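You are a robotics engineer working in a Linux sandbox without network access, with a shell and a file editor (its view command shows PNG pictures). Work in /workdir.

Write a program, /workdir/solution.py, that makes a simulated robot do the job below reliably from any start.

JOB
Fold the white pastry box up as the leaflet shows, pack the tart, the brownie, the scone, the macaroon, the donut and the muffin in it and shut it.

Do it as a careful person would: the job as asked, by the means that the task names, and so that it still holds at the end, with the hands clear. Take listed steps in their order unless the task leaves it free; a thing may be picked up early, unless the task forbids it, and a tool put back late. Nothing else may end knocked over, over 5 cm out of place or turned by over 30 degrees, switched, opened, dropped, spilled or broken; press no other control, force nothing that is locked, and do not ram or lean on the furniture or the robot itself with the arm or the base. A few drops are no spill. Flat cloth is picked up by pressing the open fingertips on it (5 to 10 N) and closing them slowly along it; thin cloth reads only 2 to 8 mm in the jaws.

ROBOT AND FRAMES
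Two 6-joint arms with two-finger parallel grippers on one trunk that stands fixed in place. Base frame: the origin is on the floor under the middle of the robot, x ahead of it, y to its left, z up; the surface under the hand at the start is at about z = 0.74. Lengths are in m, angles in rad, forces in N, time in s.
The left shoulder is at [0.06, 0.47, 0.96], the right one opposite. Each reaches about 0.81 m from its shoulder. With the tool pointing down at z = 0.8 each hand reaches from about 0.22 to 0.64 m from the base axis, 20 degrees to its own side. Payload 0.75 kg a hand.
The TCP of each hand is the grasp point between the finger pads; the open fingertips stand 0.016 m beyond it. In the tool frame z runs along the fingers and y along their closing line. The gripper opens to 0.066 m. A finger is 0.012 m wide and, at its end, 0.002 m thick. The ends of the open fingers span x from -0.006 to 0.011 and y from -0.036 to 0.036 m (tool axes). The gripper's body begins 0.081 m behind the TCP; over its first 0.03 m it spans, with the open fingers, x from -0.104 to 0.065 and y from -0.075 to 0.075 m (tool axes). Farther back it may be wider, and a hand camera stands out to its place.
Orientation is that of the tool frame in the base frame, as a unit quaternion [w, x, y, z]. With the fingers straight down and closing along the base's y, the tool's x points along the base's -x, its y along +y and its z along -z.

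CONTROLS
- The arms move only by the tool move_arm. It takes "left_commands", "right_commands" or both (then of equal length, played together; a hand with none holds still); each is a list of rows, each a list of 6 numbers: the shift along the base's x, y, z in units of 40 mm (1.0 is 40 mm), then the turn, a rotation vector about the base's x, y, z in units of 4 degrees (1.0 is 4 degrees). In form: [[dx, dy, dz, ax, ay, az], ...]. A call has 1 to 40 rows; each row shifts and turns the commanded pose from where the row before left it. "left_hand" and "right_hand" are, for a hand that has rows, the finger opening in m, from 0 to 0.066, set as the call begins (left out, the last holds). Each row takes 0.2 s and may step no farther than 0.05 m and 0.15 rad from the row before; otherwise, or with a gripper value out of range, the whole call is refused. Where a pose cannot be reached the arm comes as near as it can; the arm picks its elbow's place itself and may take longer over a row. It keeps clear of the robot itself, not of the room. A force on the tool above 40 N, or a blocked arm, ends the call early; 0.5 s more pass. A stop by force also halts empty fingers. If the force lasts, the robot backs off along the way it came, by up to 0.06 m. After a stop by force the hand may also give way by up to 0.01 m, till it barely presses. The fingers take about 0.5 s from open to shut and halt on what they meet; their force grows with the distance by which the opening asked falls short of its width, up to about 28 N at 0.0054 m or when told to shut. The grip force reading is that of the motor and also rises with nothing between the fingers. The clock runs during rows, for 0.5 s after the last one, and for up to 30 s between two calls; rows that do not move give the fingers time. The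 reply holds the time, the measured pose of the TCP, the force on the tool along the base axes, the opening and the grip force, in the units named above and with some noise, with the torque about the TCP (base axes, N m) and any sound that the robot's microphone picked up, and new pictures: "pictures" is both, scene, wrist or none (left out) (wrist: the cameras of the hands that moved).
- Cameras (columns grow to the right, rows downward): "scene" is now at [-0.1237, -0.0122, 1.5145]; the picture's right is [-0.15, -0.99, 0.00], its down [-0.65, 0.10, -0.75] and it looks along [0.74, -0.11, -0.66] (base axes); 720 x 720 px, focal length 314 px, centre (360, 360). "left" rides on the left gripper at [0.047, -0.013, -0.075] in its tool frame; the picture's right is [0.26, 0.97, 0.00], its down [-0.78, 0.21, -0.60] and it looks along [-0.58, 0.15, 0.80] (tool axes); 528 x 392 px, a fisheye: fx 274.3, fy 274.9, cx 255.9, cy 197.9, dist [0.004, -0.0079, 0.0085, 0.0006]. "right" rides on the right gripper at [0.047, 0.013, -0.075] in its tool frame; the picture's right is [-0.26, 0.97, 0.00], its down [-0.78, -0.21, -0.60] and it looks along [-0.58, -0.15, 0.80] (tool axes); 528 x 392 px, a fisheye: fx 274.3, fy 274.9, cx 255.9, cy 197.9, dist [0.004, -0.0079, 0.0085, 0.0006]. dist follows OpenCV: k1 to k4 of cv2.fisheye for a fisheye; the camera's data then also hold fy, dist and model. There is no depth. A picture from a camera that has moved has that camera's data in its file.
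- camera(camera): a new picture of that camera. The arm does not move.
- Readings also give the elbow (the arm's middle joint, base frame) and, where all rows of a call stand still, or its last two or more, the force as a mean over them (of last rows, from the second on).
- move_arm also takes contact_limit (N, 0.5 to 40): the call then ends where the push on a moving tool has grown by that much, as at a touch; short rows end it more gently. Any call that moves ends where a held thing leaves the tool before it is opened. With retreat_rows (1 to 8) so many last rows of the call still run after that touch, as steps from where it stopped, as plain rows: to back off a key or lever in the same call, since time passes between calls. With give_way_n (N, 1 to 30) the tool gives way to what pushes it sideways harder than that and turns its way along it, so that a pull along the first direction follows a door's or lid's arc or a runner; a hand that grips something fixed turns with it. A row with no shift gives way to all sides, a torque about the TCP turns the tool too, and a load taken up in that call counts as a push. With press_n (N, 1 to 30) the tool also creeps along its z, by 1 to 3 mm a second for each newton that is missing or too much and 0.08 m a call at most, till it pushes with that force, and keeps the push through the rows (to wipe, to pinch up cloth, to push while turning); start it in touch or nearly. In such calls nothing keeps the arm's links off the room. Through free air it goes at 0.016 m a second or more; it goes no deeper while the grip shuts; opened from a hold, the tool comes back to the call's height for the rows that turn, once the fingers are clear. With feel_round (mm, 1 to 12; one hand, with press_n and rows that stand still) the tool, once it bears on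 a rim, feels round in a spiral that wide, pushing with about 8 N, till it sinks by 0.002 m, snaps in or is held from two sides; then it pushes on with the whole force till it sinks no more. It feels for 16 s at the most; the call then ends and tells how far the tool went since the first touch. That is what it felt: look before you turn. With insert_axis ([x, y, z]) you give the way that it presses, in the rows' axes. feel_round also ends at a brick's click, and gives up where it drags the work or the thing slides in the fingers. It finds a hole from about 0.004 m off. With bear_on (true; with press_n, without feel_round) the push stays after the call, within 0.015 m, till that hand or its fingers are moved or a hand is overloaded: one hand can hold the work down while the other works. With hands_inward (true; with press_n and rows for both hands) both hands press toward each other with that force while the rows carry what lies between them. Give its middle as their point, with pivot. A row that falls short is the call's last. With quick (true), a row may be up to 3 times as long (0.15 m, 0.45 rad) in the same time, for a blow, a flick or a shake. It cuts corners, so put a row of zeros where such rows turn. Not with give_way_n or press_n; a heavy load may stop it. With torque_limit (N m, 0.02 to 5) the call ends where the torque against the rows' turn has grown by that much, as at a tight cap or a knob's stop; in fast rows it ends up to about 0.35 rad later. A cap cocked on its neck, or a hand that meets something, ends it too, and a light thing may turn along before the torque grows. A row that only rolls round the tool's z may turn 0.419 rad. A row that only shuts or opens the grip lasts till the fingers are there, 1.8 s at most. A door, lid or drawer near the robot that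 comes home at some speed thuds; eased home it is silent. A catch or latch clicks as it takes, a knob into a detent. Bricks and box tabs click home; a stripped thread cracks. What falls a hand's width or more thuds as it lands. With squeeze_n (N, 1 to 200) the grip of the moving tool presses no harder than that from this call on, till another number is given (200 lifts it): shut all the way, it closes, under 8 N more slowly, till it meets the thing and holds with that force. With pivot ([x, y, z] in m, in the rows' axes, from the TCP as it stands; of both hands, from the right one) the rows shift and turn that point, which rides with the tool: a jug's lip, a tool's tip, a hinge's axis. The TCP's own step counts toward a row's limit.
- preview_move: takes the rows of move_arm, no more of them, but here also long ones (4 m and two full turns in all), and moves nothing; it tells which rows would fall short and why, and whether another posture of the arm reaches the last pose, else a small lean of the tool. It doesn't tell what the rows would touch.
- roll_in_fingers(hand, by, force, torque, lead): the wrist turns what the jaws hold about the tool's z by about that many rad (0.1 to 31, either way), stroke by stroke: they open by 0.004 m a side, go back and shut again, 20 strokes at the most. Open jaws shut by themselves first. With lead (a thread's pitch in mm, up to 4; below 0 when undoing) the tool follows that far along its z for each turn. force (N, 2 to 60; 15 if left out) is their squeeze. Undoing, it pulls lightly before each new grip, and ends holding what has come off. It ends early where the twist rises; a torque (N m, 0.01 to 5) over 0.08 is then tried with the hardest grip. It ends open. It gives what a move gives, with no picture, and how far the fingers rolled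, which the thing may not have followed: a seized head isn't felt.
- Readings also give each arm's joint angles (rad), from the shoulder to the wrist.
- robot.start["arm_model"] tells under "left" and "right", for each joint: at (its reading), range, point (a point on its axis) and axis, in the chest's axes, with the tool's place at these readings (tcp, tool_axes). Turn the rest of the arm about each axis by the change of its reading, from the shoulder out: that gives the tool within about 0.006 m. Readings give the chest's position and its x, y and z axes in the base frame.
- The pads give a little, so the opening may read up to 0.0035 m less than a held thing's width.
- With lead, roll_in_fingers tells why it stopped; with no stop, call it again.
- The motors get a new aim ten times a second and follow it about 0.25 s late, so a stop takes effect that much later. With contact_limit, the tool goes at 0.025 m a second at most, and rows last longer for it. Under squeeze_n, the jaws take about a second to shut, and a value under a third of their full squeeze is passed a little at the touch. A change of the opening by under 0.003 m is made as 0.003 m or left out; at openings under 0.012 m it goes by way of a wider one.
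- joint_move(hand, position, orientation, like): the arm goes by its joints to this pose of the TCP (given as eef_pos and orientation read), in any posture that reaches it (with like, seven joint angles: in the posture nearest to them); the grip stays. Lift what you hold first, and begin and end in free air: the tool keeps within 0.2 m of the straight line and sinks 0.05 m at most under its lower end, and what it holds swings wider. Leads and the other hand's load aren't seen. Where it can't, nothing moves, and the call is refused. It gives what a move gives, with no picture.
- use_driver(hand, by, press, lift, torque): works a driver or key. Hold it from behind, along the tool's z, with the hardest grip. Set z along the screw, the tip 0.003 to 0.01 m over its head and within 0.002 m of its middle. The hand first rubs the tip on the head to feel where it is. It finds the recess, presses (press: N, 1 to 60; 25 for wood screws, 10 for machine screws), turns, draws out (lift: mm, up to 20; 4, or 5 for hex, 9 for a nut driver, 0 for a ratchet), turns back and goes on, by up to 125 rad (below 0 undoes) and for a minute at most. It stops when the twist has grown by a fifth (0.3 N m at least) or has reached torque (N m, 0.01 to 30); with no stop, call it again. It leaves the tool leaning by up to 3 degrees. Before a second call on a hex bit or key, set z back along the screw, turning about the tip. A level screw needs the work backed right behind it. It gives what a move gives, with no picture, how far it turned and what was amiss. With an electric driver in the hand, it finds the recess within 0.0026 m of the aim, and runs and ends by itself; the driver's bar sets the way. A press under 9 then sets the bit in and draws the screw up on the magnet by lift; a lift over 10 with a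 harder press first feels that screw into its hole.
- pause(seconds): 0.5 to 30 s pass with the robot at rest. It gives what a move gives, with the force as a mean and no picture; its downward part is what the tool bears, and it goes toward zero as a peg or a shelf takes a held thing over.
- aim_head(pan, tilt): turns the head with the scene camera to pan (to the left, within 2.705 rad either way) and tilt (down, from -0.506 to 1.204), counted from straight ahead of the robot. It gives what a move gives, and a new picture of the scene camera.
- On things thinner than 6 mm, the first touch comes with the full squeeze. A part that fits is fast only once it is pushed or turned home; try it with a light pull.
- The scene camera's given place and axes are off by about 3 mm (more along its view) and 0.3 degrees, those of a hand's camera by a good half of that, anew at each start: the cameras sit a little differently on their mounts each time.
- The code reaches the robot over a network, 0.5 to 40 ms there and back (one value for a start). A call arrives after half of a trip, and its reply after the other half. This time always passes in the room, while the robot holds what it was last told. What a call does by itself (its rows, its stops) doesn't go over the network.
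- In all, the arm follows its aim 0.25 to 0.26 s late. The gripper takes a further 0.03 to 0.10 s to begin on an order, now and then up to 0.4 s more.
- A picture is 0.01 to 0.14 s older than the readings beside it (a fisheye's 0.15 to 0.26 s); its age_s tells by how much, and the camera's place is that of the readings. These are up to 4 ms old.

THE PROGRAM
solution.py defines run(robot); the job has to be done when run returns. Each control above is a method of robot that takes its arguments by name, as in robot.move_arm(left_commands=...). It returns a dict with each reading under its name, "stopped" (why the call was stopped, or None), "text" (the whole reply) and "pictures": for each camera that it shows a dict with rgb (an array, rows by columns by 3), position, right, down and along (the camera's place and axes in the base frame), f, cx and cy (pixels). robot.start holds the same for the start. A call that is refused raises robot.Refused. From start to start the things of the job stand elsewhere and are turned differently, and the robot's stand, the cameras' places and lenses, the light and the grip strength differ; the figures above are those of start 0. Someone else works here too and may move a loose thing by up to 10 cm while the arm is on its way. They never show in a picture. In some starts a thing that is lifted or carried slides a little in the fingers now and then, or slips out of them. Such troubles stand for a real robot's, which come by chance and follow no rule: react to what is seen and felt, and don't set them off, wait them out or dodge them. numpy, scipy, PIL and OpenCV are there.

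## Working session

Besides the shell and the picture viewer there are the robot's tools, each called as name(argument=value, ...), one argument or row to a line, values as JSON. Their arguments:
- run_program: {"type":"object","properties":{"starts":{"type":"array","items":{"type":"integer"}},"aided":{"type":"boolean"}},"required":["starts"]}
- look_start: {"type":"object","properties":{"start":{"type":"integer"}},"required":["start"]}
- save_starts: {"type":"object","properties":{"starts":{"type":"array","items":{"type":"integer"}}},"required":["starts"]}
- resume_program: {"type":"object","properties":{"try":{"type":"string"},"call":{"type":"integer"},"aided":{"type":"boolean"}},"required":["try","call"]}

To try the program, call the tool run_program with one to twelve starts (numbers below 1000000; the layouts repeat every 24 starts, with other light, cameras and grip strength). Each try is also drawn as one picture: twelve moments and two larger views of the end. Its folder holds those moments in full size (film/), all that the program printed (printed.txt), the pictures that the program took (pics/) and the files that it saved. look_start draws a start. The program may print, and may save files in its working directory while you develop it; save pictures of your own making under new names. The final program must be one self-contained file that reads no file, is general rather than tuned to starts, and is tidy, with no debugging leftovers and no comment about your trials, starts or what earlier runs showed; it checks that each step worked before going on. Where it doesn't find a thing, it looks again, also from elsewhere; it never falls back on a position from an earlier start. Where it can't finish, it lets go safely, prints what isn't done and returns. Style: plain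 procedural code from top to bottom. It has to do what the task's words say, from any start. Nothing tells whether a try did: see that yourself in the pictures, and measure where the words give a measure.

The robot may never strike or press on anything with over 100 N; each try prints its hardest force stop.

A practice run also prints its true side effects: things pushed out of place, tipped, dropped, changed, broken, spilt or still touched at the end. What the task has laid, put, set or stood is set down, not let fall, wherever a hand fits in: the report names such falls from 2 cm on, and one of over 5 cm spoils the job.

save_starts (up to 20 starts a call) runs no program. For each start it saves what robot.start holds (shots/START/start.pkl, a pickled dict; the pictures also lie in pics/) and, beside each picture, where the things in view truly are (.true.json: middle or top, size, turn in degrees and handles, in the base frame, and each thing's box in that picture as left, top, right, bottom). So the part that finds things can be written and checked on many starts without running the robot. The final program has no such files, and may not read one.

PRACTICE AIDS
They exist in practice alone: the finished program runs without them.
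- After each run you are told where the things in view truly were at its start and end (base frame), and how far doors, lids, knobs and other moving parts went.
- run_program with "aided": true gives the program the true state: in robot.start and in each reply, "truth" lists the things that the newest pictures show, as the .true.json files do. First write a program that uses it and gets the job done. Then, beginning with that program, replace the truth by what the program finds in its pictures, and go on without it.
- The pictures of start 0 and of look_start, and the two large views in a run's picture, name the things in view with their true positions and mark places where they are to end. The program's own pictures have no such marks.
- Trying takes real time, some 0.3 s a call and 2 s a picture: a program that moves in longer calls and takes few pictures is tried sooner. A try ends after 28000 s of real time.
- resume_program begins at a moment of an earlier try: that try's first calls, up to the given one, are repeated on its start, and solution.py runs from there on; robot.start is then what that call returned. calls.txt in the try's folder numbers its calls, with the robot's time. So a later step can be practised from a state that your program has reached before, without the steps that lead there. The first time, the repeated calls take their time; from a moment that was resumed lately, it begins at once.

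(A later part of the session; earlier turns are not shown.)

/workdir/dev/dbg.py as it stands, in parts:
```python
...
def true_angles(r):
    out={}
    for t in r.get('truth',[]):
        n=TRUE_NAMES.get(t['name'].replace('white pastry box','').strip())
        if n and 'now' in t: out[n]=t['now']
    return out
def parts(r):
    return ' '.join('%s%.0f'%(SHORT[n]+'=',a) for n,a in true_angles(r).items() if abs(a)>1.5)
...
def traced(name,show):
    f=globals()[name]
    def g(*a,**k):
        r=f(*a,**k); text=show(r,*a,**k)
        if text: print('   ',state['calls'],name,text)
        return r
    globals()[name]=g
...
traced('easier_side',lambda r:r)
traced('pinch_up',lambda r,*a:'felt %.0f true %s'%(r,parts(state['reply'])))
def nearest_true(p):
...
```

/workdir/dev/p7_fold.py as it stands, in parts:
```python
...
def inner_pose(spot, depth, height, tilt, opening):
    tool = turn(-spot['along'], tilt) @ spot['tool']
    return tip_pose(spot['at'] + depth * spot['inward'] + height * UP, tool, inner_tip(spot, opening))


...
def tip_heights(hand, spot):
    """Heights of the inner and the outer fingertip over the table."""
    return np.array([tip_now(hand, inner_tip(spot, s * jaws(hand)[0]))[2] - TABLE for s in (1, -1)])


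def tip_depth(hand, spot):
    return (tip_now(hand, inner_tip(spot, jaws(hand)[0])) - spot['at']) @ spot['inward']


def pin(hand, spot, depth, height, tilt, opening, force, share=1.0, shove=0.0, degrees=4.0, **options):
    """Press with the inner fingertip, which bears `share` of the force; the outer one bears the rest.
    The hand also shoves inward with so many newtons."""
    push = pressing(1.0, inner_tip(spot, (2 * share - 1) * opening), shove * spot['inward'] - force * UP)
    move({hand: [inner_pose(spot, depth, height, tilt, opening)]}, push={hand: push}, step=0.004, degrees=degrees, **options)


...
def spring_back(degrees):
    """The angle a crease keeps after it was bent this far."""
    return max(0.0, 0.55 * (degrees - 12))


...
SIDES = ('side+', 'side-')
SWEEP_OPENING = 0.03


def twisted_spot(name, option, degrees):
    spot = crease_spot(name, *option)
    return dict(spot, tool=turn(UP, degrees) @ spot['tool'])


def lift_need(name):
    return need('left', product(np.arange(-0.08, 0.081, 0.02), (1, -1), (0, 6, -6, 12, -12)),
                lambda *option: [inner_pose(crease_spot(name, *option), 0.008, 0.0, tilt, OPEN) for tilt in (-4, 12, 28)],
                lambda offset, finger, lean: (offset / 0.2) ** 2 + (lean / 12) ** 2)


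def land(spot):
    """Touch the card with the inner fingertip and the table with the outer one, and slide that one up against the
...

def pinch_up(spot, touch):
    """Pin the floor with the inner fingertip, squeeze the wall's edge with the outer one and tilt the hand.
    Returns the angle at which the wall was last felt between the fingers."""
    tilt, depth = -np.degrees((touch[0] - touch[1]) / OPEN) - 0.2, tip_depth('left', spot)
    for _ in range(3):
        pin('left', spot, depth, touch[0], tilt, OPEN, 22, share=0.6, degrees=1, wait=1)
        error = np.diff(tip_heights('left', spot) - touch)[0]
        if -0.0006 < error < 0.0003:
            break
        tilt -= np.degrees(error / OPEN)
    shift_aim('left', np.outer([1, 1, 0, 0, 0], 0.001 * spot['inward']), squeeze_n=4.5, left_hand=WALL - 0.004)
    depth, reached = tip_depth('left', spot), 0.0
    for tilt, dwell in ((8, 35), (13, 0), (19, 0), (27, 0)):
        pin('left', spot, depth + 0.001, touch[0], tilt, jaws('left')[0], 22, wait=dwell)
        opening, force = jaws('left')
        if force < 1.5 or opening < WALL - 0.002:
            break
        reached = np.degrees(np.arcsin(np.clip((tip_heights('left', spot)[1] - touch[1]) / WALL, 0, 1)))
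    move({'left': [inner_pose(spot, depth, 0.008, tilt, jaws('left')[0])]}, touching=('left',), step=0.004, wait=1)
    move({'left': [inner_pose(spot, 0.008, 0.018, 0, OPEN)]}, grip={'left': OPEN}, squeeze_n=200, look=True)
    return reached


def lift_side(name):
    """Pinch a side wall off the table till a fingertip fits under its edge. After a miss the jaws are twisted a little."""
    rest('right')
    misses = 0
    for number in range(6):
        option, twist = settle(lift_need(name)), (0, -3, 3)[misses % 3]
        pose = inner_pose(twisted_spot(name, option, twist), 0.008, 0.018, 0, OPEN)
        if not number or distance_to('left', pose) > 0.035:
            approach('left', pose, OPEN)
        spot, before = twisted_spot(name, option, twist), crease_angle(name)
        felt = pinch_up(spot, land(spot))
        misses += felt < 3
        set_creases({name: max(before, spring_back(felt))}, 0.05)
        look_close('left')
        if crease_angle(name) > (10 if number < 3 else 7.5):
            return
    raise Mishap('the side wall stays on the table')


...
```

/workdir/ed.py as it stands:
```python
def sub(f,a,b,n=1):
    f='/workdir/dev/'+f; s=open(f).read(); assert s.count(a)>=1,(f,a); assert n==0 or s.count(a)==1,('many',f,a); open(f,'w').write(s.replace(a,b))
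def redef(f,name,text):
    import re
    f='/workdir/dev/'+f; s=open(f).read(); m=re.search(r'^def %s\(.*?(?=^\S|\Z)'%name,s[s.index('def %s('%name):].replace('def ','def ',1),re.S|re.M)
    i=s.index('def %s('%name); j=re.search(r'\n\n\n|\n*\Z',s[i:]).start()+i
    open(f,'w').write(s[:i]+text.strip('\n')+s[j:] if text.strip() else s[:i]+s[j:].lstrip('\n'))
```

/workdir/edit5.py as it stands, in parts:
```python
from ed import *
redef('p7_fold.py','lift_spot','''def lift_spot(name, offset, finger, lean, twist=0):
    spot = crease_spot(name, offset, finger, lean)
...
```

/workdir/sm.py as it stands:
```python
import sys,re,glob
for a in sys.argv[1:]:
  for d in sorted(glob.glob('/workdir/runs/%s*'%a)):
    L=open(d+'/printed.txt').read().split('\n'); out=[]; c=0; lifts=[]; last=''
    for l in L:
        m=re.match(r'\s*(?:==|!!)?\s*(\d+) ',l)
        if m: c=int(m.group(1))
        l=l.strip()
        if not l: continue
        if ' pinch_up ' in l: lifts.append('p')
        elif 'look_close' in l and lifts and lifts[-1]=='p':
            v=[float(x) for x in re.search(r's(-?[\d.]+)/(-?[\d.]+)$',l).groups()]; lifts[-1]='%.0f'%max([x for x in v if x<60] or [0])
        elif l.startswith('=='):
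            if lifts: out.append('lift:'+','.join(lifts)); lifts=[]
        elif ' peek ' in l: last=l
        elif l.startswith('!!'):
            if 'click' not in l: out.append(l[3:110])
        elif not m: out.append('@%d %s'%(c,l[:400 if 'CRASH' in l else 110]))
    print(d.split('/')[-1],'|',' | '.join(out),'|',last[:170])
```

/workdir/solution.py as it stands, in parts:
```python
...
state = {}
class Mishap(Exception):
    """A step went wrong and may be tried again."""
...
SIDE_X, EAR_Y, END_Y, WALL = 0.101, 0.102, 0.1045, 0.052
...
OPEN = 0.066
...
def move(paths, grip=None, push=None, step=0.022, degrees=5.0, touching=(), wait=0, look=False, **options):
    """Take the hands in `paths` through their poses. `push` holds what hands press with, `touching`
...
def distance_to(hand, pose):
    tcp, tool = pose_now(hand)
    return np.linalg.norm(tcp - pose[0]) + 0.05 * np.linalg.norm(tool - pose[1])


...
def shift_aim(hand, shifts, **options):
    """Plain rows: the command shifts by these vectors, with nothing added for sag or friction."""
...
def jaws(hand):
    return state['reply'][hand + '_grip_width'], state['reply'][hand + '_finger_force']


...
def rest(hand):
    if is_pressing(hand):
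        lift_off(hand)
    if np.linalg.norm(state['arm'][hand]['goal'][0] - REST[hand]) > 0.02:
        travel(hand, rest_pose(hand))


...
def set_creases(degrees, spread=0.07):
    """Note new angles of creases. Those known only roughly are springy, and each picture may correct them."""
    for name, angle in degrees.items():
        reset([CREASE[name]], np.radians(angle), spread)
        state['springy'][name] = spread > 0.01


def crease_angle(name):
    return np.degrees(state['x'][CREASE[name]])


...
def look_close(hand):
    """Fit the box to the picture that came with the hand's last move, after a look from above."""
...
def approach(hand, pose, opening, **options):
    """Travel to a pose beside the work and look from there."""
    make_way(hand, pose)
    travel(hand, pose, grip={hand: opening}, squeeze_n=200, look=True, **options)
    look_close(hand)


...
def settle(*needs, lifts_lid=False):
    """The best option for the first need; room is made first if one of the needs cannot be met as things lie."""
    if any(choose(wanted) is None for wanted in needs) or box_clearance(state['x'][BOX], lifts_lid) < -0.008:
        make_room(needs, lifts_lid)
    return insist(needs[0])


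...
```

```bash
cd /workdir; cat > /tmp/ed1.py <<'E'
from ed import *
redef('p7_fold.py','pinch_up','''
def pinch_up(spot, touch, squeeze):
    """Pin the floor with the inner fingertip, squeeze the wall's edge with the outer one and tilt the hand.
    Returns the angle at which the wall is held at the end, 0 if it has slipped off."""
    tilt, depth = -np.degrees((touch[0] - touch[1]) / OPEN) - 0.2, tip_depth('left', spot)
    for _ in range(3):
        pin('left', spot, depth, touch[0], tilt, OPEN, 24, share=0.55, shove=2, degrees=1, wait=1)
        error = np.diff(tip_heights('left', spot) - touch)[0]
        if -0.0006 < error < 0.0002:
            break
        tilt -= np.degrees(error / OPEN)
    shift_aim('left', np.outer([1, 1, 0, 0, 0], 0.001 * spot['inward']), squeeze_n=squeeze, left_hand=WALL - 0.004)
    depth = tip_depth('left', spot)
    for tilt in (0.5, 27):
        pin('left', spot, depth + 0.001, touch[0], tilt, jaws('left')[0], 24, shove=3.5, degrees=5)
    opening, force = jaws('left')
    reached = np.degrees(np.arcsin(np.clip((tip_heights('left', spot)[1] - touch[1]) / WALL, 0, 1)))
    move({'left': [inner_pose(spot, depth, 0.008, tilt, opening)]}, touching=('left',), step=0.004, wait=1)
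    move({'left': [inner_pose(spot, 0.008, 0.018, 0, OPEN)]}, grip={'left': OPEN}, squeeze_n=200, look=True)
    return reached if force > 2 and opening > WALL - 0.002 else 0.0
''')
redef('p7_fold.py','lift_side','''
def lift_side(name):
    """Pinch a side wall off the table till a fingertip fits under its edge. Each pinch sets the crease a little;
    the squeeze and the twist of the jaws vary, since the card's edge slips from too light and from too hard a grip."""
    rest('right')
    for number, (squeeze, twist) in enumerate(PINCHES):
        option = settle(lift_need(name))
        pose = inner_pose(twisted_spot(name, option, twist), 0.008, 0.018, 0, OPEN)
        if not number or distance_to('left', pose) > 0.035:
            approach('left', pose, OPEN)
        spot, before = twisted_spot(name, option, twist), crease_angle(name)
        felt = pinch_up(spot, land(spot), squeeze)
        set_creases({name: max(before, spring_back(felt))}, 0.05)
        look_close('left')
        if crease_angle(name) > (10 if number < 3 else 7.5):
            return
    raise Mishap('the side wall stays on the table')
''')
sub('p7_fold.py',"SWEEP_OPENING = 0.03\n","SWEEP_OPENING = 0.03\nPINCHES = ((9, 0), (9, 0), (11, -3), (7.5, 3), (10, 0), (8, -3), (11, 3))\n")
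sub('dbg.py',"traced('pinch_up',lambda r,*a:'felt %.0f true %s'%(r,parts(state['reply'])))","traced('pinch_up',lambda r,s,t,q:'sq%.1f touch %.1f/%.1f felt %.0f true %s'%(q,*(t*1000),r,' '.join('%.1f'%true_angles(state['reply']).get(n,-9) for n in SIDES)))")
E
python /tmp/ed1.py; ./mke.sh e0.py; python -c "import ast;ast.parse(open('solution.py').read())"
```

```text
(no output)
```

run_program(
  starts=[1,7,16,8],
  aided=true,
)

```text
start 1: the program ran to its end; ended at 1117 s after 547 calls; force stops 0; side effects: none; picture: runs/098_start1/film.png
truly, at the start (base frame, m): white pastry box middle [0.389, 0.153, 0.741], turned -1.0 degrees; tart middle [0.364, -0.335, 0.751], turned 4.0 degrees; white pastry box inside top [0.389, 0.155, 0.742], turned -1.0 degrees; brownie middle [0.437, -0.236, 0.751], turned -175.0 degrees; scone middle [0.372, -0.115, 0.753], turned 76.0 degrees; macaroon middle [0.519, -0.281, 0.754], turned -94.0 degrees; donut middle [0.53, -0.145, 0.75], turned 88.0 degrees; muffin middle [0.644, -0.179, 0.755], turned -60.0 degrees; white pastry box front wall middle [0.386, 0.023, 0.741], turned to -0.0 degrees (shut 90.0, open 0.0); white pastry box wall top middle [0.386, -0.006, 0.741], turned to -0.0 degrees (shut 90.0, open 0.0); white pastry box inner wall middle [0.385, -0.034, 0.741], turned to -0.0 degrees (shut 90.0, open 0.0); white pastry box left front ear middle [0.26, 0.024, 0.741], turned to -0.0 degrees (shut 90.0, open 0.0); white pastry box left side middle [0.262, 0.156, 0.741], turned to 0.0 degrees (shut 90.0, open 0.0); white pastry box right front ear middle [0.513, 0.02, 0.741], turned to -0.0 degrees (shut 90.0, open 0.0); white pastry box right side middle [0.516, 0.151, 0.741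], turned to 0.0 degrees (shut 90.0, open 0.0); white pastry box back wall middle [0.391, 0.284, 0.741], turned to -0.0 degrees (shut 90.0, open 0.0)
truly, at the end (base frame, m): white pastry box middle [0.347, 0.028, 0.741], turned -11.0 degrees; white pastry box inside top [0.347, 0.029, 0.742], turned -11.0 degrees; brownie middle [0.304, 0.04, 0.753], turned -101.0 degrees; scone middle [0.32, 0.105, 0.755], turned 73.0 degrees; macaroon middle [0.387, 0.026, 0.756], turned -50.0 degrees; donut middle [0.395, 0.083, 0.752], turned 120.0 degrees; muffin middle [0.373, -0.037, 0.757], turned -9.0 degrees; white pastry box left back ear middle [0.293, 0.139, 0.767], turned to 94.6 degrees (shut 90.0, open 0.0); white pastry box back wall middle [0.366, 0.131, 0.767], turned to 89.3 degrees (shut 90.0, open 0.0); white pastry box wall top middle [0.328, -0.073, 0.793], turned to 87.5 degrees (shut 90.0, open 0.0); white pastry box front wall middle [0.327, -0.075, 0.767], turned to 89.5 degrees (shut 90.0, open 0.0); white pastry box inner wall middle [0.328, -0.07, 0.768], turned to 91.7 degrees (shut 90.0, open 0.0)
truly, parts that move: white pastry box front wall turns from 90 (shut) to 0 (open) degrees: -0 at the start, -3.5 to 90.6 on the way, 89.5 at the end; white pastry box wall top turns from 90 (shut) to 0 (open) degrees: -0 at the start, -0.4 to 102.6 on the way, 87.5 at the end; white pastry box inner wall turns from 90 (shut) to 0 (open) degrees: -0 at the start, -0 to 105.6 on the way, 91.7 at the end; white pastry box left front ear turns from 90 (shut) to 0 (open) degrees: -0 at the start, -81.9 to 152.8 on the way, 89.6 at the end; white pastry box left side turns from 90 (shut) to 0 (open) degrees: 0 at the start, 0 to 168.2 on the way, 90.3 at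 the end; white pastry box right front ear turns from 90 (shut) to 0 (open) degrees: -0 at the start, -81.9 to 150.8 on the way, 89.6 at the end; white pastry box right side turns from 90 (shut) to 0 (open) degrees: 0 at the start, 0 to 168.2 on the way, 89.5 at the end; white pastry box back wall turns from 90 (shut) to 0 (open) degrees: -0 at the start, -1 to 90.6 on the way, 89.3 at the end

start 7: the program ran to its end; ended at 1375 s after 724 calls; force stops 1, the hardest at 40 N; side effects: none; picture: runs/098_start7/film.png
truly, at the start (base frame, m): white pastry box middle [0.426, 0.095, 0.741], turned -5.0 degrees; tart middle [0.454, -0.398, 0.751], turned -61.0 degrees; white pastry box inside top [0.426, 0.097, 0.742], turned -5.0 degrees; brownie middle [0.325, -0.221, 0.751], turned 100.0 degrees; scone middle [0.457, -0.19, 0.753], turned -80.0 degrees; macaroon middle [0.295, -0.107, 0.755], turned -159.0 degrees; donut middle [0.595, -0.226, 0.75], turned 79.0 degrees; muffin middle [0.516, -0.289, 0.755], turned -63.0 degrees; white pastry box left side middle [0.3, 0.107, 0.741], turned to 0.0 degrees (shut 90.0, open 0.0); white pastry box left front ear middle [0.288, -0.024, 0.741], turned to 0.0 degrees (shut 90.0, open 0.0); white pastry box front wall middle [0.415, -0.035, 0.741], turned to -0.0 degrees (shut 90.0, open 0.0); white pastry box wall top middle [0.412, -0.063, 0.741], turned to -0.0 degrees (shut 90.0, open 0.0); white pastry box inner wall middle [0.409, -0.091, 0.741], turned to -0.0 degrees (shut 90.0, open 0.0); white pastry box left back ear middle [0.312, 0.236, 0.741], turned to 0.0 degrees (shut 90.0, open 0.0); white pastry box back wall middle [0.438, 0.226, 0.741], turned to -0.0 degrees (shut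 90.0, open 0.0); white pastry box right side middle [0.553, 0.084, 0.741], turned to -0.0 degrees (shut 90.0, open 0.0)
truly, at the end (base frame, m): white pastry box middle [0.381, 0.012, 0.741], turned -13.0 degrees; tart middle [0.405, -0.056, 0.753], turned 16.0 degrees; white pastry box inside top [0.382, 0.013, 0.742], turned -13.0 degrees; brownie middle [0.337, 0.027, 0.753], turned 166.0 degrees; macaroon middle [0.353, 0.087, 0.756], turned -174.0 degrees; white pastry box left back ear middle [0.332, 0.125, 0.767], turned to 97.9 degrees (shut 90.0, open 0.0); white pastry box back wall middle [0.405, 0.115, 0.767], turned to 88.5 degrees (shut 90.0, open 0.0); white pastry box wall top middle [0.358, -0.088, 0.793], turned to 87.2 degrees (shut 90.0, open 0.0); white pastry box front wall middle [0.357, -0.09, 0.767], turned to 89.5 degrees (shut 90.0, open 0.0); white pastry box inner wall middle [0.359, -0.085, 0.768], turned to 92.0 degrees (shut 90.0, open 0.0)
truly, parts that move: white pastry box left side turns from 90 (shut) to 0 (open) degrees: 0 at the start, 0 to 166.7 on the way, 90.2 at the end; white pastry box left front ear turns from 90 (shut) to 0 (open) degrees: 0 at the start, -79 to 153.3 on the way, 89.6 at the end; white pastry box front wall turns from 90 (shut) to 0 (open) degrees: -0 at the start, -3.3 to 90.6 on the way, 89.5 at the end; white pastry box wall top turns from 90 (shut) to 0 (open) degrees: -0 at the start, -0.4 to 99.6 on the way, 87.2 at the end; white pastry box inner wall turns from 90 (shut) to 0 (open) degrees: -0 at the start, -0 to 105.8 on the way, 92 at the end; white pastry box left back ear turns from 90 (shut) to 0 (open) degrees: 0 at the start, -80.9 to 172 on the way, 97.9 at the end; white pastry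 box back wall turns from 90 (shut) to 0 (open) degrees: -0 at the start, -4.6 to 90.6 on the way, 88.5 at the end; white pastry box right side turns from 90 (shut) to 0 (open) degrees: -0 at the start, -0 to 167.9 on the way, 90.2 at the end

start 16: the program ran to its end; ended at 1560 s after 782 calls; force stops 2, the hardest at 41 N; side effects: muffin was let fall 3 cm into its place; picture: runs/098_start16/film.png
truly, at the start (base frame, m): white pastry box middle [0.429, 0.152, 0.741], turned -30.0 degrees; tart middle [0.343, -0.139, 0.751], turned -52.0 degrees; white pastry box inside top [0.429, 0.153, 0.742], turned -30.0 degrees; brownie middle [0.416, -0.041, 0.753], turned -40.0 degrees; scone middle [0.603, -0.246, 0.753], turned -92.0 degrees; macaroon middle [0.383, -0.274, 0.754], turned 81.0 degrees; donut middle [0.525, -0.055, 0.75], turned -163.0 degrees; muffin middle [0.513, -0.145, 0.755], turned 41.0 degrees; white pastry box front wall middle [0.364, 0.039, 0.741], turned to -0.0 degrees (shut 90.0, open 0.0); white pastry box wall top middle [0.35, 0.014, 0.741], turned to 0.0 degrees (shut 90.0, open 0.0); white pastry box inner wall middle [0.336, -0.01, 0.741], turned to 0.0 degrees (shut 90.0, open 0.0); white pastry box left front ear middle [0.253, 0.101, 0.741], turned to -0.0 degrees (shut 90.0, open 0.0); white pastry box right front ear middle [0.473, -0.025, 0.741], turned to -0.0 degrees (shut 90.0, open 0.0); white pastry box left side middle [0.319, 0.215, 0.741], turned to -0.0 degrees (shut 90.0, open 0.0); white pastry box right side middle [0.539, 0.089, 0.741], turned to 0.0 degrees (shut 90.0, open 0.0); white pastry box back wall middle [0.494, 0.265, 0.741], turned to -0.0 degrees (shut 90.0, open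 0.0)
truly, at the end (base frame, m): white pastry box middle [0.392, -0.001, 0.741], turned 3.0 degrees; white pastry box inside top [0.392, 0.0, 0.742], turned 3.0 degrees; donut middle [0.525, -0.055, 0.75], turned -163.0 degrees; muffin middle [0.428, 0.067, 0.757], turned 40.0 degrees; white pastry box wall top middle [0.398, -0.103, 0.793], turned to 87.0 degrees (shut 90.0, open 0.0); white pastry box front wall middle [0.398, -0.106, 0.767], turned to 89.5 degrees (shut 90.0, open 0.0); white pastry box back wall middle [0.386, 0.104, 0.767], turned to 88.6 degrees (shut 90.0, open 0.0); white pastry box inner wall middle [0.398, -0.1, 0.768], turned to 92.2 degrees (shut 90.0, open 0.0); white pastry box lid flap middle [0.398, -0.097, 0.765], turned to 86.9 degrees (shut 90.0, open 0.0)
truly, parts that move: white pastry box front wall turns from 90 (shut) to 0 (open) degrees: -0 at the start, -4 to 90.6 on the way, 89.5 at the end; white pastry box wall top turns from 90 (shut) to 0 (open) degrees: 0 at the start, -0.4 to 99.7 on the way, 87 at the end; white pastry box inner wall turns from 90 (shut) to 0 (open) degrees: 0 at the start, 0 to 105.7 on the way, 92.2 at the end; white pastry box left front ear turns from 90 (shut) to 0 (open) degrees: -0 at the start, -78.4 to 153.4 on the way, 89.6 at the end; white pastry box right front ear turns from 90 (shut) to 0 (open) degrees: -0 at the start, -81.9 to 151.4 on the way, 89.6 at the end; white pastry box left side turns from 90 (shut) to 0 (open) degrees: -0 at the start, -0 to 167.1 on the way, 90.1 at the end; white pastry box right side turns from 90 (shut) to 0 (open) degrees: 0 at the start, 0 to 167.9 on the way, 90.2 at the end; white pastry box back wall turns from 90 (shut) to 0 (open) degrees: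 -0 at the start, -1.1 to 90.6 on the way, 88.6 at the end

start 8: the program ran to its end; ended at 185 s after 84 calls; force stops 0; side effects: none; picture: runs/098_start8/film.png
truly, at the start (base frame, m): white pastry box middle [0.292, 0.146, 0.741], turned 32.0 degrees; tart middle [0.456, -0.108, 0.751], turned 23.0 degrees; white pastry box inside top [0.292, 0.147, 0.742], turned 32.0 degrees; brownie middle [0.565, -0.022, 0.751], turned 77.0 degrees; scone middle [0.344, -0.062, 0.755], turned 59.0 degrees; macaroon middle [0.602, -0.099, 0.754], turned -116.0 degrees; donut middle [0.552, -0.203, 0.75], turned 63.0 degrees; muffin middle [0.611, 0.093, 0.755], turned 144.0 degrees; white pastry box front wall middle [0.361, 0.034, 0.741], turned to -0.0 degrees (shut 90.0, open 0.0); white pastry box right side middle [0.401, 0.212, 0.741], turned to -0.0 degrees (shut 90.0, open 0.0); white pastry box wall top middle [0.376, 0.01, 0.741], turned to -0.0 degrees (shut 90.0, open 0.0); white pastry box right front ear middle [0.469, 0.1, 0.741], turned to -0.0 degrees (shut 90.0, open 0.0); white pastry box left side middle [0.184, 0.079, 0.741], turned to 0.0 degrees (shut 90.0, open 0.0); white pastry box inner wall middle [0.39, -0.014, 0.741], turned to -0.0 degrees (shut 90.0, open 0.0); white pastry box back wall middle [0.224, 0.257, 0.741], turned to -0.0 degrees (shut 90.0, open 0.0); white pastry box left front ear middle [0.253, -0.033, 0.741], turned to -0.0 degrees (shut 90.0, open 0.0)
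truly, at the end (base frame, m): white pastry box middle [0.292, 0.146, 0.741], turned 32.0 degrees; tart middle [0.456, -0.108, 0.751], turned 23.0 degrees; white pastry box inside top [0.292, 0.147, 0.742], turned 32.0 degrees; brownie middle [0.565, -0.022, 0.751], turned 77.0 degrees; scone middle [0.458, -0.18, 0.753], turned 37.0 degrees; macaroon middle [0.602, -0.099, 0.754], turned -116.0 degrees; donut middle [0.552, -0.203, 0.75], turned 63.0 degrees; muffin middle [0.611, 0.093, 0.755], turned 144.0 degrees; white pastry box right lid wing middle [0.256, 0.431, 0.741], turned to -0.0 degrees (shut 90.0, open 0.0); white pastry box right back ear middle [0.332, 0.323, 0.741], turned to 0.0 degrees (shut 90.0, open 0.0); white pastry box lid middle [0.157, 0.365, 0.741], turned to 0.0 degrees (shut 90.0, open 0.0); leaflet middle [0.536, 0.479, 0.873], turned -46.0 degrees; white pastry box back wall middle [0.224, 0.257, 0.741], turned to -0.0 degrees (shut 90.0, open 0.0); white pastry box right side middle [0.401, 0.212, 0.741], turned to -0.0 degrees (shut 90.0, open 0.0)
truly, parts that move: white pastry box front wall turns from 90 (shut) to 0 (open) degrees: -0 at the start, -0 to -0 on the way, 0 at the end; white pastry box right side turns from 90 (shut) to 0 (open) degrees: -0 at the start, -0 to -0 on the way, -0 at the end; white pastry box wall top turns from 90 (shut) to 0 (open) degrees: -0 at the start, -0 to -0 on the way, -0 at the end; white pastry box right front ear turns from 90 (shut) to 0 (open) degrees: -0 at the start, -0 to -0 on the way, 0 at the end; white pastry box left side turns from 90 (shut) to 0 (open) degrees: 0 at the start, 0 to 0 on the way, 0 at the end; white pastry box inner wall turns from 90 (shut) to 0 (open)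 degrees: -0 at the start, -0 to -0 on the way, 0 at the end; white pastry box back wall turns from 90 (shut) to 0 (open) degrees: -0 at the start, -0 to -0 on the way, -0 at the end; white pastry box left front ear turns from 90 (shut) to 0 (open) degrees: -0 at the start, -0 to -0 on the way, 0 at the end
```

```bash
cd /workdir; python sm.py 098 | cut -c1-1500; grep -h pinch_up runs/098*/printed.txt
```

```text
098_start1 | lift:1,12 | lift:0,0,3,13 | @463 packing the pastries: the pastry does not keep still in the pictures | @545 The box is folded, packed and shut. | @545 END 547 1117.1 | 545 peek cpu 4 B=89 T=88 be-=95 be+=95 F=90 I=92 fe-=90 L=92 w+=100 box(339,23,-11.2) err(-7.8,-4.3,-0.5) OFF w+:107/100
098_start16 | 68 ['stopped in row 3 (left hand): the force on the tool passed its limit at 40 N (the readings are from af | @68 folding up a side wall: stopped in row 3 (left hand): the force on the tool passed its limit at 40 N (the read | lift:0,4,16 | @261 folding up the other side wall: the side wall stays on the table | 302 ['stopped in row 4 (right hand): the force on the tool passed its limit at 41 N (the readings are from  | @302 folding up the other side wall: stopped in row 4 (right hand): the force on the tool passed its limit at 41 N  | lift:0,0,-0,-0,-0,-1,0,12 | 496 ['stopped in row 3 (right hand): the held thing left the tool; the commanded pose is now the measured o | @639 packing the pastries: the pastry is not where it was | @732 packing the pastries: the pastry is not where it was | @780 The box is folded, packed and shut. | @780 END 782 1559.6 | 780 peek cpu 4 B=89 T=87 be+=97 F=90 I=92 fl=87 L=93 w-=97 w+=100 s-=90 s+=90 box(394,-5,2.8) err(1.9,-4.1,-0.5)
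098_start7 | lift:0,13 | lift:1,0,-0,-1,-1,1,9 | 452 ['stopped in row 6 (right hand): the held thing left the tool; the commanded pose is now the measured o | 455 ['stopped in row 5 (right hand): the held thing left the tool; the commanded pose is now the measured o | 460 ['stopped in row 6 (left hand): the force on the tool passed its limit at 40 N (the readings are from a | @460 rolling the front wall: stopped in row 6 (left hand): the force on the tool passed its limit at 40 N (the read | @722 The box is folded, packed and shut. | @722 END 724 1374.9 | 722 peek cpu 4 B=88 T=87 be+=98 be-=98 F=90 I=92 fl=87 L=93 w-=99 s+=90 s-=90 box(378,17,-12.8) err(-3.2,4.9,0.2)
098_start8 | @44 making room for a side wall: the pastry is not in the jaws | @55 making room for a side wall: the pastry is not in the jaws | @66 making room for a side wall: the pastry is not in the jaws | @77 making room for a side wall: the pastry is not in the jaws | @77 Not done: making room for a side wall, and all that follows it. | @77 END 84 185.2 | 28 peek cpu 2  box(294,146,31.5) err(1.5,-0.1,-0.1)
    50 pinch_up sq9.0 touch 2.1/0.2 felt 0 true 0.0 0.8
    64 pinch_up sq9.0 touch 2.3/0.2 felt 34 true 0.0 11.6
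    114 pinch_up sq9.0 touch 3.1/1.5 felt 0 true 0.1 89.8
    126 pinch_up sq9.0 touch 2.6/1.0 felt 0 true 0.0 89.8
    138 pinch_up sq11.0 touch 2.2/0.7 felt 0 true 3.7 89.8
    153 pinch_up sq7.5 touch 2.2/0.9 felt 34 true 14.9 89.8
    62 pinch_up sq9.0 touch 2.0/0.0 felt 0 true 0.1 0.0
    87 pinch_up sq9.0 touch 2.1/0.0 felt 0 true 0.1 10.5
    100 pinch_up sq9.0 touch 1.7/0.2 felt 33 true 0.1 18.6
    162 pinch_up sq9.0 touch 0.8/-1.3 felt 0 true 0.0 -9.0
    174 pinch_up sq9.0 touch 0.9/-1.4 felt 0 true 0.1 90.1
    186 pinch_up sq11.0 touch 0.7/-1.2 felt 0 true 0.7 90.1
    200 pinch_up sq7.5 touch 0.9/-1.1 felt 0 true 0.0 90.1
    212 pinch_up sq10.0 touch 1.2/-0.9 felt 0 true 0.0 90.3
    247 pinch_up sq8.0 touch 1.3/-0.6 felt 0 true 0.7 90.0
    260 pinch_up sq11.0 touch 1.5/-0.6 felt 0 true 1.3 91.1
    294 pinch_up sq9.0 touch 1.6/-0.6 felt 34 true 13.2 91.5
    50 pinch_up sq9.0 touch 1.2/-0.6 felt 0 true 0.0 1.0
    63 pinch_up sq9.0 touch 1.0/-0.9 felt 36 true -9.0 13.5
    111 pinch_up sq9.0 touch 1.8/-0.2 felt 0 true 0.0 -9.0
    123 pinch_up sq9.0 touch 1.4/-0.2 felt 0 true 0.0 90.4
    136 pinch_up sq11.0 touch 1.3/-0.2 felt 0 true 0.1 90.4
    149 pinch_up sq7.5 touch 1.4/0.1 felt 0 true 0.0 90.5
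    184 pinch_up sq10.0 touch 1.4/-0.1 felt 0 true 0.1 90.6
    209 pinch_up sq8.0 touch 1.5/0.1 felt 0 true 2.6 90.0
    234 pinch_up sq11.0 touch 1.4/0.0 felt 32 true 11.2 89.8
```

```bash
cd /workdir; head -268 dev/p9_pack.py; cat dev/p3_room.py | sed -n '/pastr/,$p' | head -120
```

```text
# ---------------------------------------------------------------- finding the pastries

PASTRY_COUNT = 6
SLOTS = [(x, y) for y in (0.068, 0.006, -0.056) for x in (-0.042, 0.042)]


def view_pose(hand, place, swing, lean, height):
    """The hand's camera looks at a place on the table from this height."""
    heading = outward_heading(hand, place) + np.radians(swing)
    way = about_z(heading)[:, 0]
    camera = np.r_[place[:2], TABLE] + height * (UP - way * np.tan(np.radians(26 + lean)))
    return tip_pose(camera, tool_axes(heading, way, lean), state['mount'][hand][0])


def view_need(hand, place, swing, lean, height):
    return need(hand, product((swing, 0.6 * swing, 0.2 * swing), range(lean, lean + 41, 10)),
                lambda *option: [view_pose(hand, place, *option, height)],
                lambda turned, leaning: abs(turned - swing) / 40 + (leaning - lean) / 40, OPEN, standing_card())


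def view_from(hands, place, swing, lean, height):
    """A picture of a place by the hand that gets there best, or None."""
    needs = [view_need(hand, place, swing, lean, height) for hand in hands]
    wanted = min(needs, key=lambda entry: weigh(entry, state['x'][BOX])[1])
    hand, option = wanted['hand'], choose(wanted)
    if option is None:
        return None
    rest(other(hand))
    travel(hand, view_pose(hand, place, *option, height), 0.09, grip={hand: OPEN}, look=True)
    return hand_view(hand)


def is_near(place, places, distance):
    return any(np.linalg.norm(np.subtract(place[:2], there[:2])) < distance for there in places)


def see_pastries(view, middles, span=0.032):
    """The pastries that a hand's picture shows round these places, the clearest first."""
    place_camera(view, state['x'])
    matches, found = [], []
    for middle in middles:
        places, score, turned = match_pastries(view, middle, (span, span), 0.001, 0.02)
        best = np.unravel_index(score.argmax(), score.shape)
        matches.append({'at': places[best].copy(), 'turn': turned[best], 'score': score[best]})
    for match in sorted(matches, key=lambda entry: -entry['score']):
        if match['score'] > 0.6 and not is_near(match['at'], places_of(found), 0.038):
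            found.append(match)
    return found


def is_in_box(place):
    return np.abs(in_box(place)[:2]).max() < SIDE_X


def inspect(place, offsets):
    """Have a hand look round a place; pastries that were not known yet join the loose ones."""
    view = view_from(HANDS, place, 0, 0, 0.17 + max(offsets) / 2)
    for pastry in [] if view is None else see_pastries(view, [place + [x, y, 0] for x, y in product(offsets, offsets)]):
        known = places_of(state['loose']) + [box_point(*slot) for slot in state['packed']]
        if not is_near(pastry['at'], known, 0.04) and within_table(pastry['at']) > 0 and gap_to_leaflet(pastry['at']) > 0.02:
            state['loose'].append(pastry)


def missing_pastries():
    return PASTRY_COUNT - len(state['packed']) - len(state['loose'])


def find_pastries():
    """Look from above for the pastries that are not packed; a hand looks closer at doubtful places."""
    for hand in HANDS:
        rest(hand)
    known, state['loose'] = state['loose'], []
    spotted = spot_pastries(look_over(), missing_pastries() + 3)
    spotted = [entry for entry in spotted if not is_near(entry['at'], [box_point(*slot) for slot in state['packed']], 0.06)]
    for entry in spotted:
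        if missing_pastries() and entry['score'] > (0.45 if is_near(entry['at'], places_of(known), 0.015) else 0.68):
            state['loose'].append(entry)
    for place in places_of(known + spotted):
        if missing_pastries() > 0 and not is_near(place, places_of(state['loose']), 0.04) and not is_near(place, state['empty'], 0.02):
            inspect(place, (0.0,))
            if not is_near(place, places_of(state['loose']), 0.04):
                state['empty'].append(place)


def search_table():
    """Go over the table with the hands' cameras till a pastry turns up."""
    for x, y in product((0.3, 0.46, 0.62), (-0.05, -0.21, -0.37, 0.11, 0.27)):
        place = np.array([x, y, TABLE])
        if not state['loose'] and within_table(place) > -0.05 and not is_in_box(place):
            inspect(place, (-0.055, 0.0, 0.055))


def count_packed():
    """Look into the box. A pastry that lies where the wings or the flap come down counts as loose."""
    view = view_from(HANDS, box_point(0, 0), 0, -15, 0.22)
    if view is not None:
        found = see_pastries(view, [box_point(x, y) for x, y in product((-0.055, 0.0, 0.055), repeat=2)])
        state['loose'], state['packed'] = [pastry for pastry in state['loose'] if not is_in_box(pastry['at'])], []
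        for pastry in found:
            note_place(pastry)


def note_place(pastry):
    x, y, _ = in_box(pastry['at'])
    if abs(x) < 0.062 and -0.067 < y < 0.085:
        state['packed'].append((x, y))
    else:
        state['loose'].append(pastry)


# ---------------------------------------------------------------- carrying the pastries
# A grip is a place, a heading and a lean of the hand. The lean is kept while carrying, so the pastry stays level.

GRIP = np.array([0.003, 0.0, 0.0])
GRIP_HEIGHT, CARD_TOP, SOFT_SQUEEZE = 0.02, 0.0027, 3
LEANS = (0, 10, 20, 25, 30, 35, 40, 45, 50)


def pastry_pose(place, heading, lean, height=GRIP_HEIGHT):
    return tip_pose([place[0], place[1], TABLE + height], tool_axes(heading, about_z(heading)[:, 0], lean), GRIP)


def hover_pose(*grip):
    tcp, tool = pastry_pose(*grip)
    return tcp - 0.075 * tool[:, 2], tool


def grip_need(hand, grips, dislike, opening=OPEN):
    return need(hand, grips, lambda *grip: [pastry_pose(*grip), pastry_pose(*grip, 0.09)], dislike, opening,
                joined(standing_card(), packed_pastries()))


def swing_of(hand, place, heading):
    return wrap(heading - outward_heading(hand, place))


def pick_need(hand, pastry, lean):
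    headings = outward_heading(hand, pastry['at']) + np.radians(np.arange(-90, 91, 5))
    if np.isfinite(pastry['turn']):
        headings = pastry['turn'] + np.arange(4) * np.pi / 2
    return grip_need(hand, [(pastry['at'], heading, lean) for heading in headings],
                     lambda place, heading, _: 0.3 * swing_of(hand, place, heading) ** 2 + (lean / 70) ** 2)


def slot_need(hand, slot, leans):
    headings = [side + swing for side in (90, -90) for swing in (0, 12, -12, 24, -24)]
    return grip_need(hand, [(box_point(*slot), box_heading(heading), lean) for heading in headings for lean in leans],
                     lambda _, heading, lean: 3 * np.cos(heading - box_heading(0)) ** 2 + ((lean - leans[0]) / 50) ** 2, 0.058)


def spot_need(hand, spots, lean):
    """Ways to set a pastry down on the table; the spots map to how little each is liked."""
    return grip_need(hand, [(spot, outward_heading(hand, spot) + swing, lean) for spot in spots for swing in (0, 0.6, -0.6)],
                     lambda spot, heading, _: spots[spot] + 0.3 * swing_of(hand, spot, heading) ** 2)


def plan_carry(pastry, target_need):
    """The cost, the hand and the two grips of the best way to take a pastry to where `target_need(hand, lean)` wants it."""
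    plans, loose = [(np.inf, None, None, None)], state['loose']
    state['loose'] = [entry for entry in loose if entry is not pastry]
    for hand, lean in product(HANDS, LEANS):
        cost, start = best_option(pick_need(hand, pastry, lean), [state['x'][BOX]])
        if cost < TOO_HARD:
            more, end = best_option(target_need(hand, lean), [state['x'][BOX]])
            plans.append((cost + more if more < TOO_HARD else np.inf, hand, start, end))
    state['loose'] = loose
    return min(plans, key=lambda plan: plan[0])


def carry_poses(hand, start, end, height):
    """A straight way for a pastry that is held `height` over its foot: low, but over the others and over the walls."""
    card, poses, lifts = standing_card(), [], []
    first, last = np.array(start[0][:2]), np.array(end[0][:2])
    for share in np.linspace(0, 1, int(np.linalg.norm(last - first) / 0.02) + 2):
        place = first + share * (last - first)
        swing = (1 - share) * swing_of(hand, *start[:2]) + share * swing_of(hand, *end[:2])
        poses.append(pastry_pose(place, outward_heading(hand, place) + swing, start[2], height))
        below = card[0][np.linalg.norm(card[0][:, :2] - place, axis=1) < 0.038, 2] - TABLE
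        options = max(0.042, below.max(initial=0) + 0.014) + np.arange(0, 0.1, 0.012)
        gaps = gap_between(arm_balls(hand, *stacked([(poses[-1][0] + lift * UP, poses[-1][1]) for lift in options]), OPEN), card)
        lifts.append(options[np.minimum(gaps, 0.006).argmax()])
    return [(tcp + max(lifts[max(k - 1, 0):k + 2]) * UP, tool) for k, (tcp, tool) in enumerate(poses)]


def base_height(place):
    return CARD_TOP if lies_on_card(np.r_[place[:2], TABLE + PASTRY_MIDDLE]) else 0.0


def set_down(hand, grip, height):
    """Lower the held pastry onto its place, let go and look at it."""
    tcp, tool = pastry_pose(*grip, height + base_height(grip[0]) + 0.0005)
    move({hand: [(tcp + 0.012 * UP, tool)]}, step=0.012)
    move({hand: [(tcp, tool)]}, step=0.004, wait=1, touching=(hand,))
    check_jaws(hand, 'the pastry', 0.03, 0.062)
    state['arm'][hand]['holds'] = None
    set_jaws(hand, min(jaws(hand)[0] + 0.01, OPEN))
    move({hand: [(tcp + 0.035 * UP, tool)]}, step=0.008)
    move({hand: [hover_pose(*grip)]}, grip={hand: OPEN}, wait=1, look=True)
    return see_pastries(hand_view(hand), [grip[0]])


def carry_pastry(pastry, target_need):
    """Look at a pastry, take it gently and set it down where it is wanted. Returns it as it is seen there."""
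    for number in range(3):
        cost, hand, start, end = plan_carry(pastry, target_need)
        if not np.isfinite(cost):
            raise Mishap('no hand can carry the pastry')
        if number and distance_to(hand, hover_pose(*start)) < 0.03:
            break
        rest(other(hand))
        travel(hand, hover_pose(*start), grip={hand: OPEN}, squeeze_n=200, wait=1, look=True)
        seen = see_pastries(hand_view(hand), [pastry['at']])
        if not seen:
            state['loose'] = [entry for entry in state['loose'] if entry is not pastry]
            raise Mishap('the pastry is not where it was')
        pastry.update(seen[0])
    else:
        raise Mishap('the pastry does not keep still in the pictures')
    tcp, tool = pastry_pose(*start, GRIP_HEIGHT + base_height(start[0]))
    move({hand: [(tcp - 0.045 * tool[:, 2], tool)]}, step=0.012)
    move({hand: [(tcp, tool)]}, step=0.007, wait=1)
    set_jaws(hand, 0.0, SOFT_SQUEEZE, 8)
    check_jaws(hand, 'the pastry', 0.03, 0.062)
    height = tip_now(hand, GRIP)[2] - TABLE - base_height(start[0])
    state['loose'] = [entry for entry in state['loose'] if entry is not pastry]
    state['arm'][hand]['holds'] = 'pastry'
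    try:
        move({hand: carry_poses(hand, start, end, height)}, step=0.02, degrees=6)
        check_jaws(hand, 'the pastry', 0.03, 0.062)
        seen = set_down(hand, end, height)
    except Mishap:
        if state['arm'][hand]['holds'] and jaws(hand)[0] > 0.03 and jaws(hand)[1] > 1:
            here = (tip_now(hand, GRIP), end[1], end[2])
            move({hand: carry_poses(hand, here, start, height)}, step=0.012)
            set_down(hand, start, height)
        raise
    if not seen:
        raise Mishap('the pastry is not where it was set down')
    return seen[0]


def free_spots():
    """Places on the table that are clear of the box and of the leaflet."""
    spots = np.array([(x, y, TABLE) for x in np.arange(0.26, 0.65, 0.022) for y in np.arange(-0.42, 0.22, 0.022)])
    spots = spots[(within_table(spots) > 0.04) & (gap_to_leaflet(spots) > 0.06)]
    return spots[~swept_places(np.tile(state['x'][BOX], (1, 3, 1)), spots, 0.012)[0]]


def set_aside(pastries, spots, hindering, home):
    """Take one of these pastries to a spot near `home` where it does not hinder, or at least a good way toward
    `home`, from where the other hand can go on. Returns whether that was possible."""
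    away = np.linalg.norm(spots[:, :2] - home, axis=1)
    for hinders, pastry in product((False, True), sorted(pastries, key=lambda entry: np.linalg.norm(entry['at'][:2] - home))):
        others = np.array([entry['at'] for entry in state['loose'] if entry is not pastry] + [(9.0, 9.0, 0.0)])
        room = np.linalg.norm(spots[:, None, :2] - others[:, :2], axis=-1).min(1)
        useful = away < np.linalg.norm(pastry['at'][:2] - home) - 0.08 if hinders else ~hindering
        dislike = 3 * away + np.clip((0.085 - room) / 0.03, 0, None)
        liked = {tuple(spots[k, :2]): dislike[k] for k in np.flatnonzero(useful & (room > 0.064))}
        if liked and np.isfinite(plan_carry(pastry, lambda hand, lean: spot_need(hand, liked, lean))[0]):
            placed = carry_pastry(pastry, lambda hand, lean: spot_need(hand, liked, lean))
            state['loose'].append(placed)
            return True
    return False


def free_slot():
    """The first slot that is still free, or else the roomiest place in the box."""
    places = np.array(SLOTS + list(product(np.linspace(-0.05, 0.05, 11), np.linspace(-0.058, 0.072, 14))))
# ---------------------------------------------------------------- the table, the leaflet and the pastries

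PLATFORM_FRONT, PLATFORM_TOP = 0.172, 0.835
LEAFLET_SLOPE, LEAFLET_HEIGHT = np.radians(70), 0.27
PASTRY_RADIUS, PASTRY_MIDDLE, SQUARE_SIDE = 0.027, 0.015, 0.044


def top_view(view, middle, half_span, cell, height=0.0):
    """The picture laid on a level plane: the cells' places, their log colours, and which of them are seen."""
    x, y = (np.arange(-half, half + cell / 2, cell) for half in half_span)
    places = np.dstack([*np.meshgrid(middle[0] + x, middle[1] + y, indexing='ij'), np.full((len(x), len(y)), TABLE + height)])
    pixels = to_pixels(view, places).astype(np.float32)
    colours = cv2.remap(np.log(view['rgb'] + 12), pixels, None, cv2.INTER_LINEAR, borderMode=cv2.BORDER_REPLICATE)
    seen = (pixels > 2).all(-1) & (pixels < np.array(view['rgb'].shape[1::-1]) - 3).all(-1)
    return places, colours, seen & (unit(places - view['pos']) @ view['axes'][2] > 0.2)


def slopes(image, blur):
    """An image's gradient along its two axes, per cell."""
    return np.stack(np.gradient(cv2.GaussianBlur(image, (0, 0), blur), axis=(0, 1)), -1)


def grown(mask, cells):
    return cv2.dilate(mask.astype(np.uint8), np.ones((2 * cells + 1,) * 2, np.uint8)) > 0


def strongest_line(places, gradient, angles, cell):
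    """The straight edge beside the blank across which the gradient points toward the blank the most.
    Returns its inward normal, its offset and its length."""
    strong = np.linalg.norm(gradient, axis=-1) > 1
    places, gradient, best = places[strong][:, :2], gradient[strong], (None, None, -1.0)
    for angle in angles:
        normal, along = about_z(angle)[:2, :2].T
        votes = np.clip(gradient @ normal - np.abs(gradient @ along) - 1, 0, 1)
        bins = state['x'][BOX[:2]] @ normal - 0.06 - cell * np.arange(200, -1, -1)
        length = np.convolve(np.histogram(places @ normal, bins, weights=votes)[0] * cell, [0.25, 0.5, 0.25], 'same')
        best = max(best, (normal, bins[length.argmax()] + cell / 2, length.max()), key=lambda b: b[2])
    return best


def find_leaflet(places, blue, angles):
    """The foot of the leaflet's stand: its middle, the way it faces and its half width."""
    count, labels, stats, _ = cv2.connectedComponentsWithStats(grown(blue, 1).astype(np.uint8))
    if count < 2 or stats[1:, 4].max() < 600:
        return None
    points, best = places[blue & (labels == 1 + stats[1:, 4].argmax())][:, :2], (0, None)
    for angle in angles:
        depth = points @ about_z(angle)[:2, 0]
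        foot = np.sort(depth)[20]
        best = max(best, ((depth < foot + 0.02).sum(), angle, foot), key=lambda b: b[0])
    across, along = about_z(best[1])[:2, :2].T
    ends = np.percentile(points[points @ across < best[2] + 0.02] @ along, [0.5, 99.5])
    return {'at': best[2] * across + ends.mean() * along, 'facing': -across, 'half': np.diff(ends)[0] / 2 + 0.005}


def thick(mask, cells):
    """The parts of a mask that are more than so many cells thick."""
    return grown(~grown(~mask, cells // 2), cells // 2)


def find_room(view):
    """The table's white right end, its near edge and the leaflet, while the blank still lies flat."""
    cell = 0.004
    places, colours, seen = top_view(view, (0.625, 0.0), (0.4, 0.8), cell)
    grey, tint = colours.mean(-1), cv2.GaussianBlur(colours[..., 2] - colours[..., 0], (0, 0), 1.0)
    flat = in_box(places)[..., :2]
    card = np.any([inside_outline(panel[3], flat) for panel in PANELS.values()], 0)
    dark = grey < np.percentile(grey[card & seen], 80) - 1.0
    blue = thick(seen & ~dark & (tint > np.median(tint[card & seen & ~dark]) + 0.1), 2)
    usable = (seen & ~grown(card | blue | thick(dark, 6), 3))[..., None]
    end = strongest_line(places, -slopes(tint, 0.8) * usable / 0.025, np.radians(np.arange(20, 160, 0.5)), cell)
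    ahead = np.arctan2(end[0][1], end[0][0]) - np.pi / 2
    near = strongest_line(places, slopes(grey, 0.8) * usable / 0.08, ahead + np.radians(np.arange(-3, 3.1, 0.5)), cell)
    state['edges'] = [line[:2] for line in (end, near) if line[2] > 0.12]
    state['leaflet'] = find_leaflet(places, blue, ahead + np.radians(np.arange(-35, 36, 1.0)))


def within_table(places):
    """How far places lie inside the table's known edges and in front of the platform."""
    return np.min([places[..., 0] - PLATFORM_FRONT] + [places[..., :2] @ normal - offset for normal, offset in state['edges']], 0)


def gap_to_leaflet(places):
    leaflet = state['leaflet']
    if leaflet is None:
        return np.ones(places.shape[:-1])
    flat, height = places[..., :2] - leaflet['at'], places[..., 2] - TABLE
    before = flat @ leaflet['facing'] * np.sin(LEAFLET_SLOPE) + height * np.cos(LEAFLET_SLOPE)
    beside = np.abs(flat @ [leaflet['facing'][1], -leaflet['facing'][0]]) - leaflet['half']
    gaps = np.stack([before, beside, height - LEAFLET_HEIGHT])
    return np.linalg.norm(np.maximum(gaps, 0), axis=0) + np.minimum(gaps.max(0), 0)


def pastry_outlines(step):
    """Outlines as seen from above: points, their normals' angles, and the turn of the square ones."""
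    around = np.radians(np.arange(0, 360, 10.0))
    ring = np.column_stack([np.cos(around), np.sin(around)])
    outlines = [(radius * ring, around, None) for radius in np.arange(0.019, 0.028, step)]
    for angle in np.arange(0, np.pi / 2 - 0.01, 50 * step):
        normals = angle + np.repeat(np.arange(4), 9) * np.pi / 2
        points = [about_z(n)[:2, :2] @ [SQUARE_SIDE / 2, t * SQUARE_SIDE] for n, t in zip(normals, np.tile(np.linspace(-0.42, 0.42, 9), 4))]
        outlines.append((np.array(points), normals, angle))
    return outlines


def match_pastries(view, middle, half_span, cell, contrast):
    """How well a pastry's outline fits round each place of a level window, and the turn of a square one (else nan)."""
    pad = int(0.06 / cell)
    places, colours, seen = top_view(view, middle, np.add(half_span, pad * cell), cell, PASTRY_MIDDLE)
    gradient, edges = slopes(colours, 0.8), []
    for angle in np.radians(np.arange(0, 180, 10.0)):
        across, along = (np.linalg.norm(gradient @ way, axis=-1) for way in about_z(angle)[:2, :2].T.astype(np.float32))
        strength = np.maximum(across - along, 0) * seen
        edges.append(strength / (strength + contrast))
    away = np.subtract(middle[:2], view['pos'][:2]) / (view['pos'][2] - TABLE - PASTRY_MIDDLE)
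    rows, columns = np.subtract(seen.shape, 2 * pad)
    best, turned = np.zeros((rows, columns), np.float32), np.full((rows, columns), np.nan)
    for points, normals, angle in pastry_outlines(cell):
        side = np.sign(np.cos(normals) * away[0] + np.sin(normals) * away[1])[:, None]
        for tall in (0.008, 0.016, 0.024) if angle is None else (0.021,):
```

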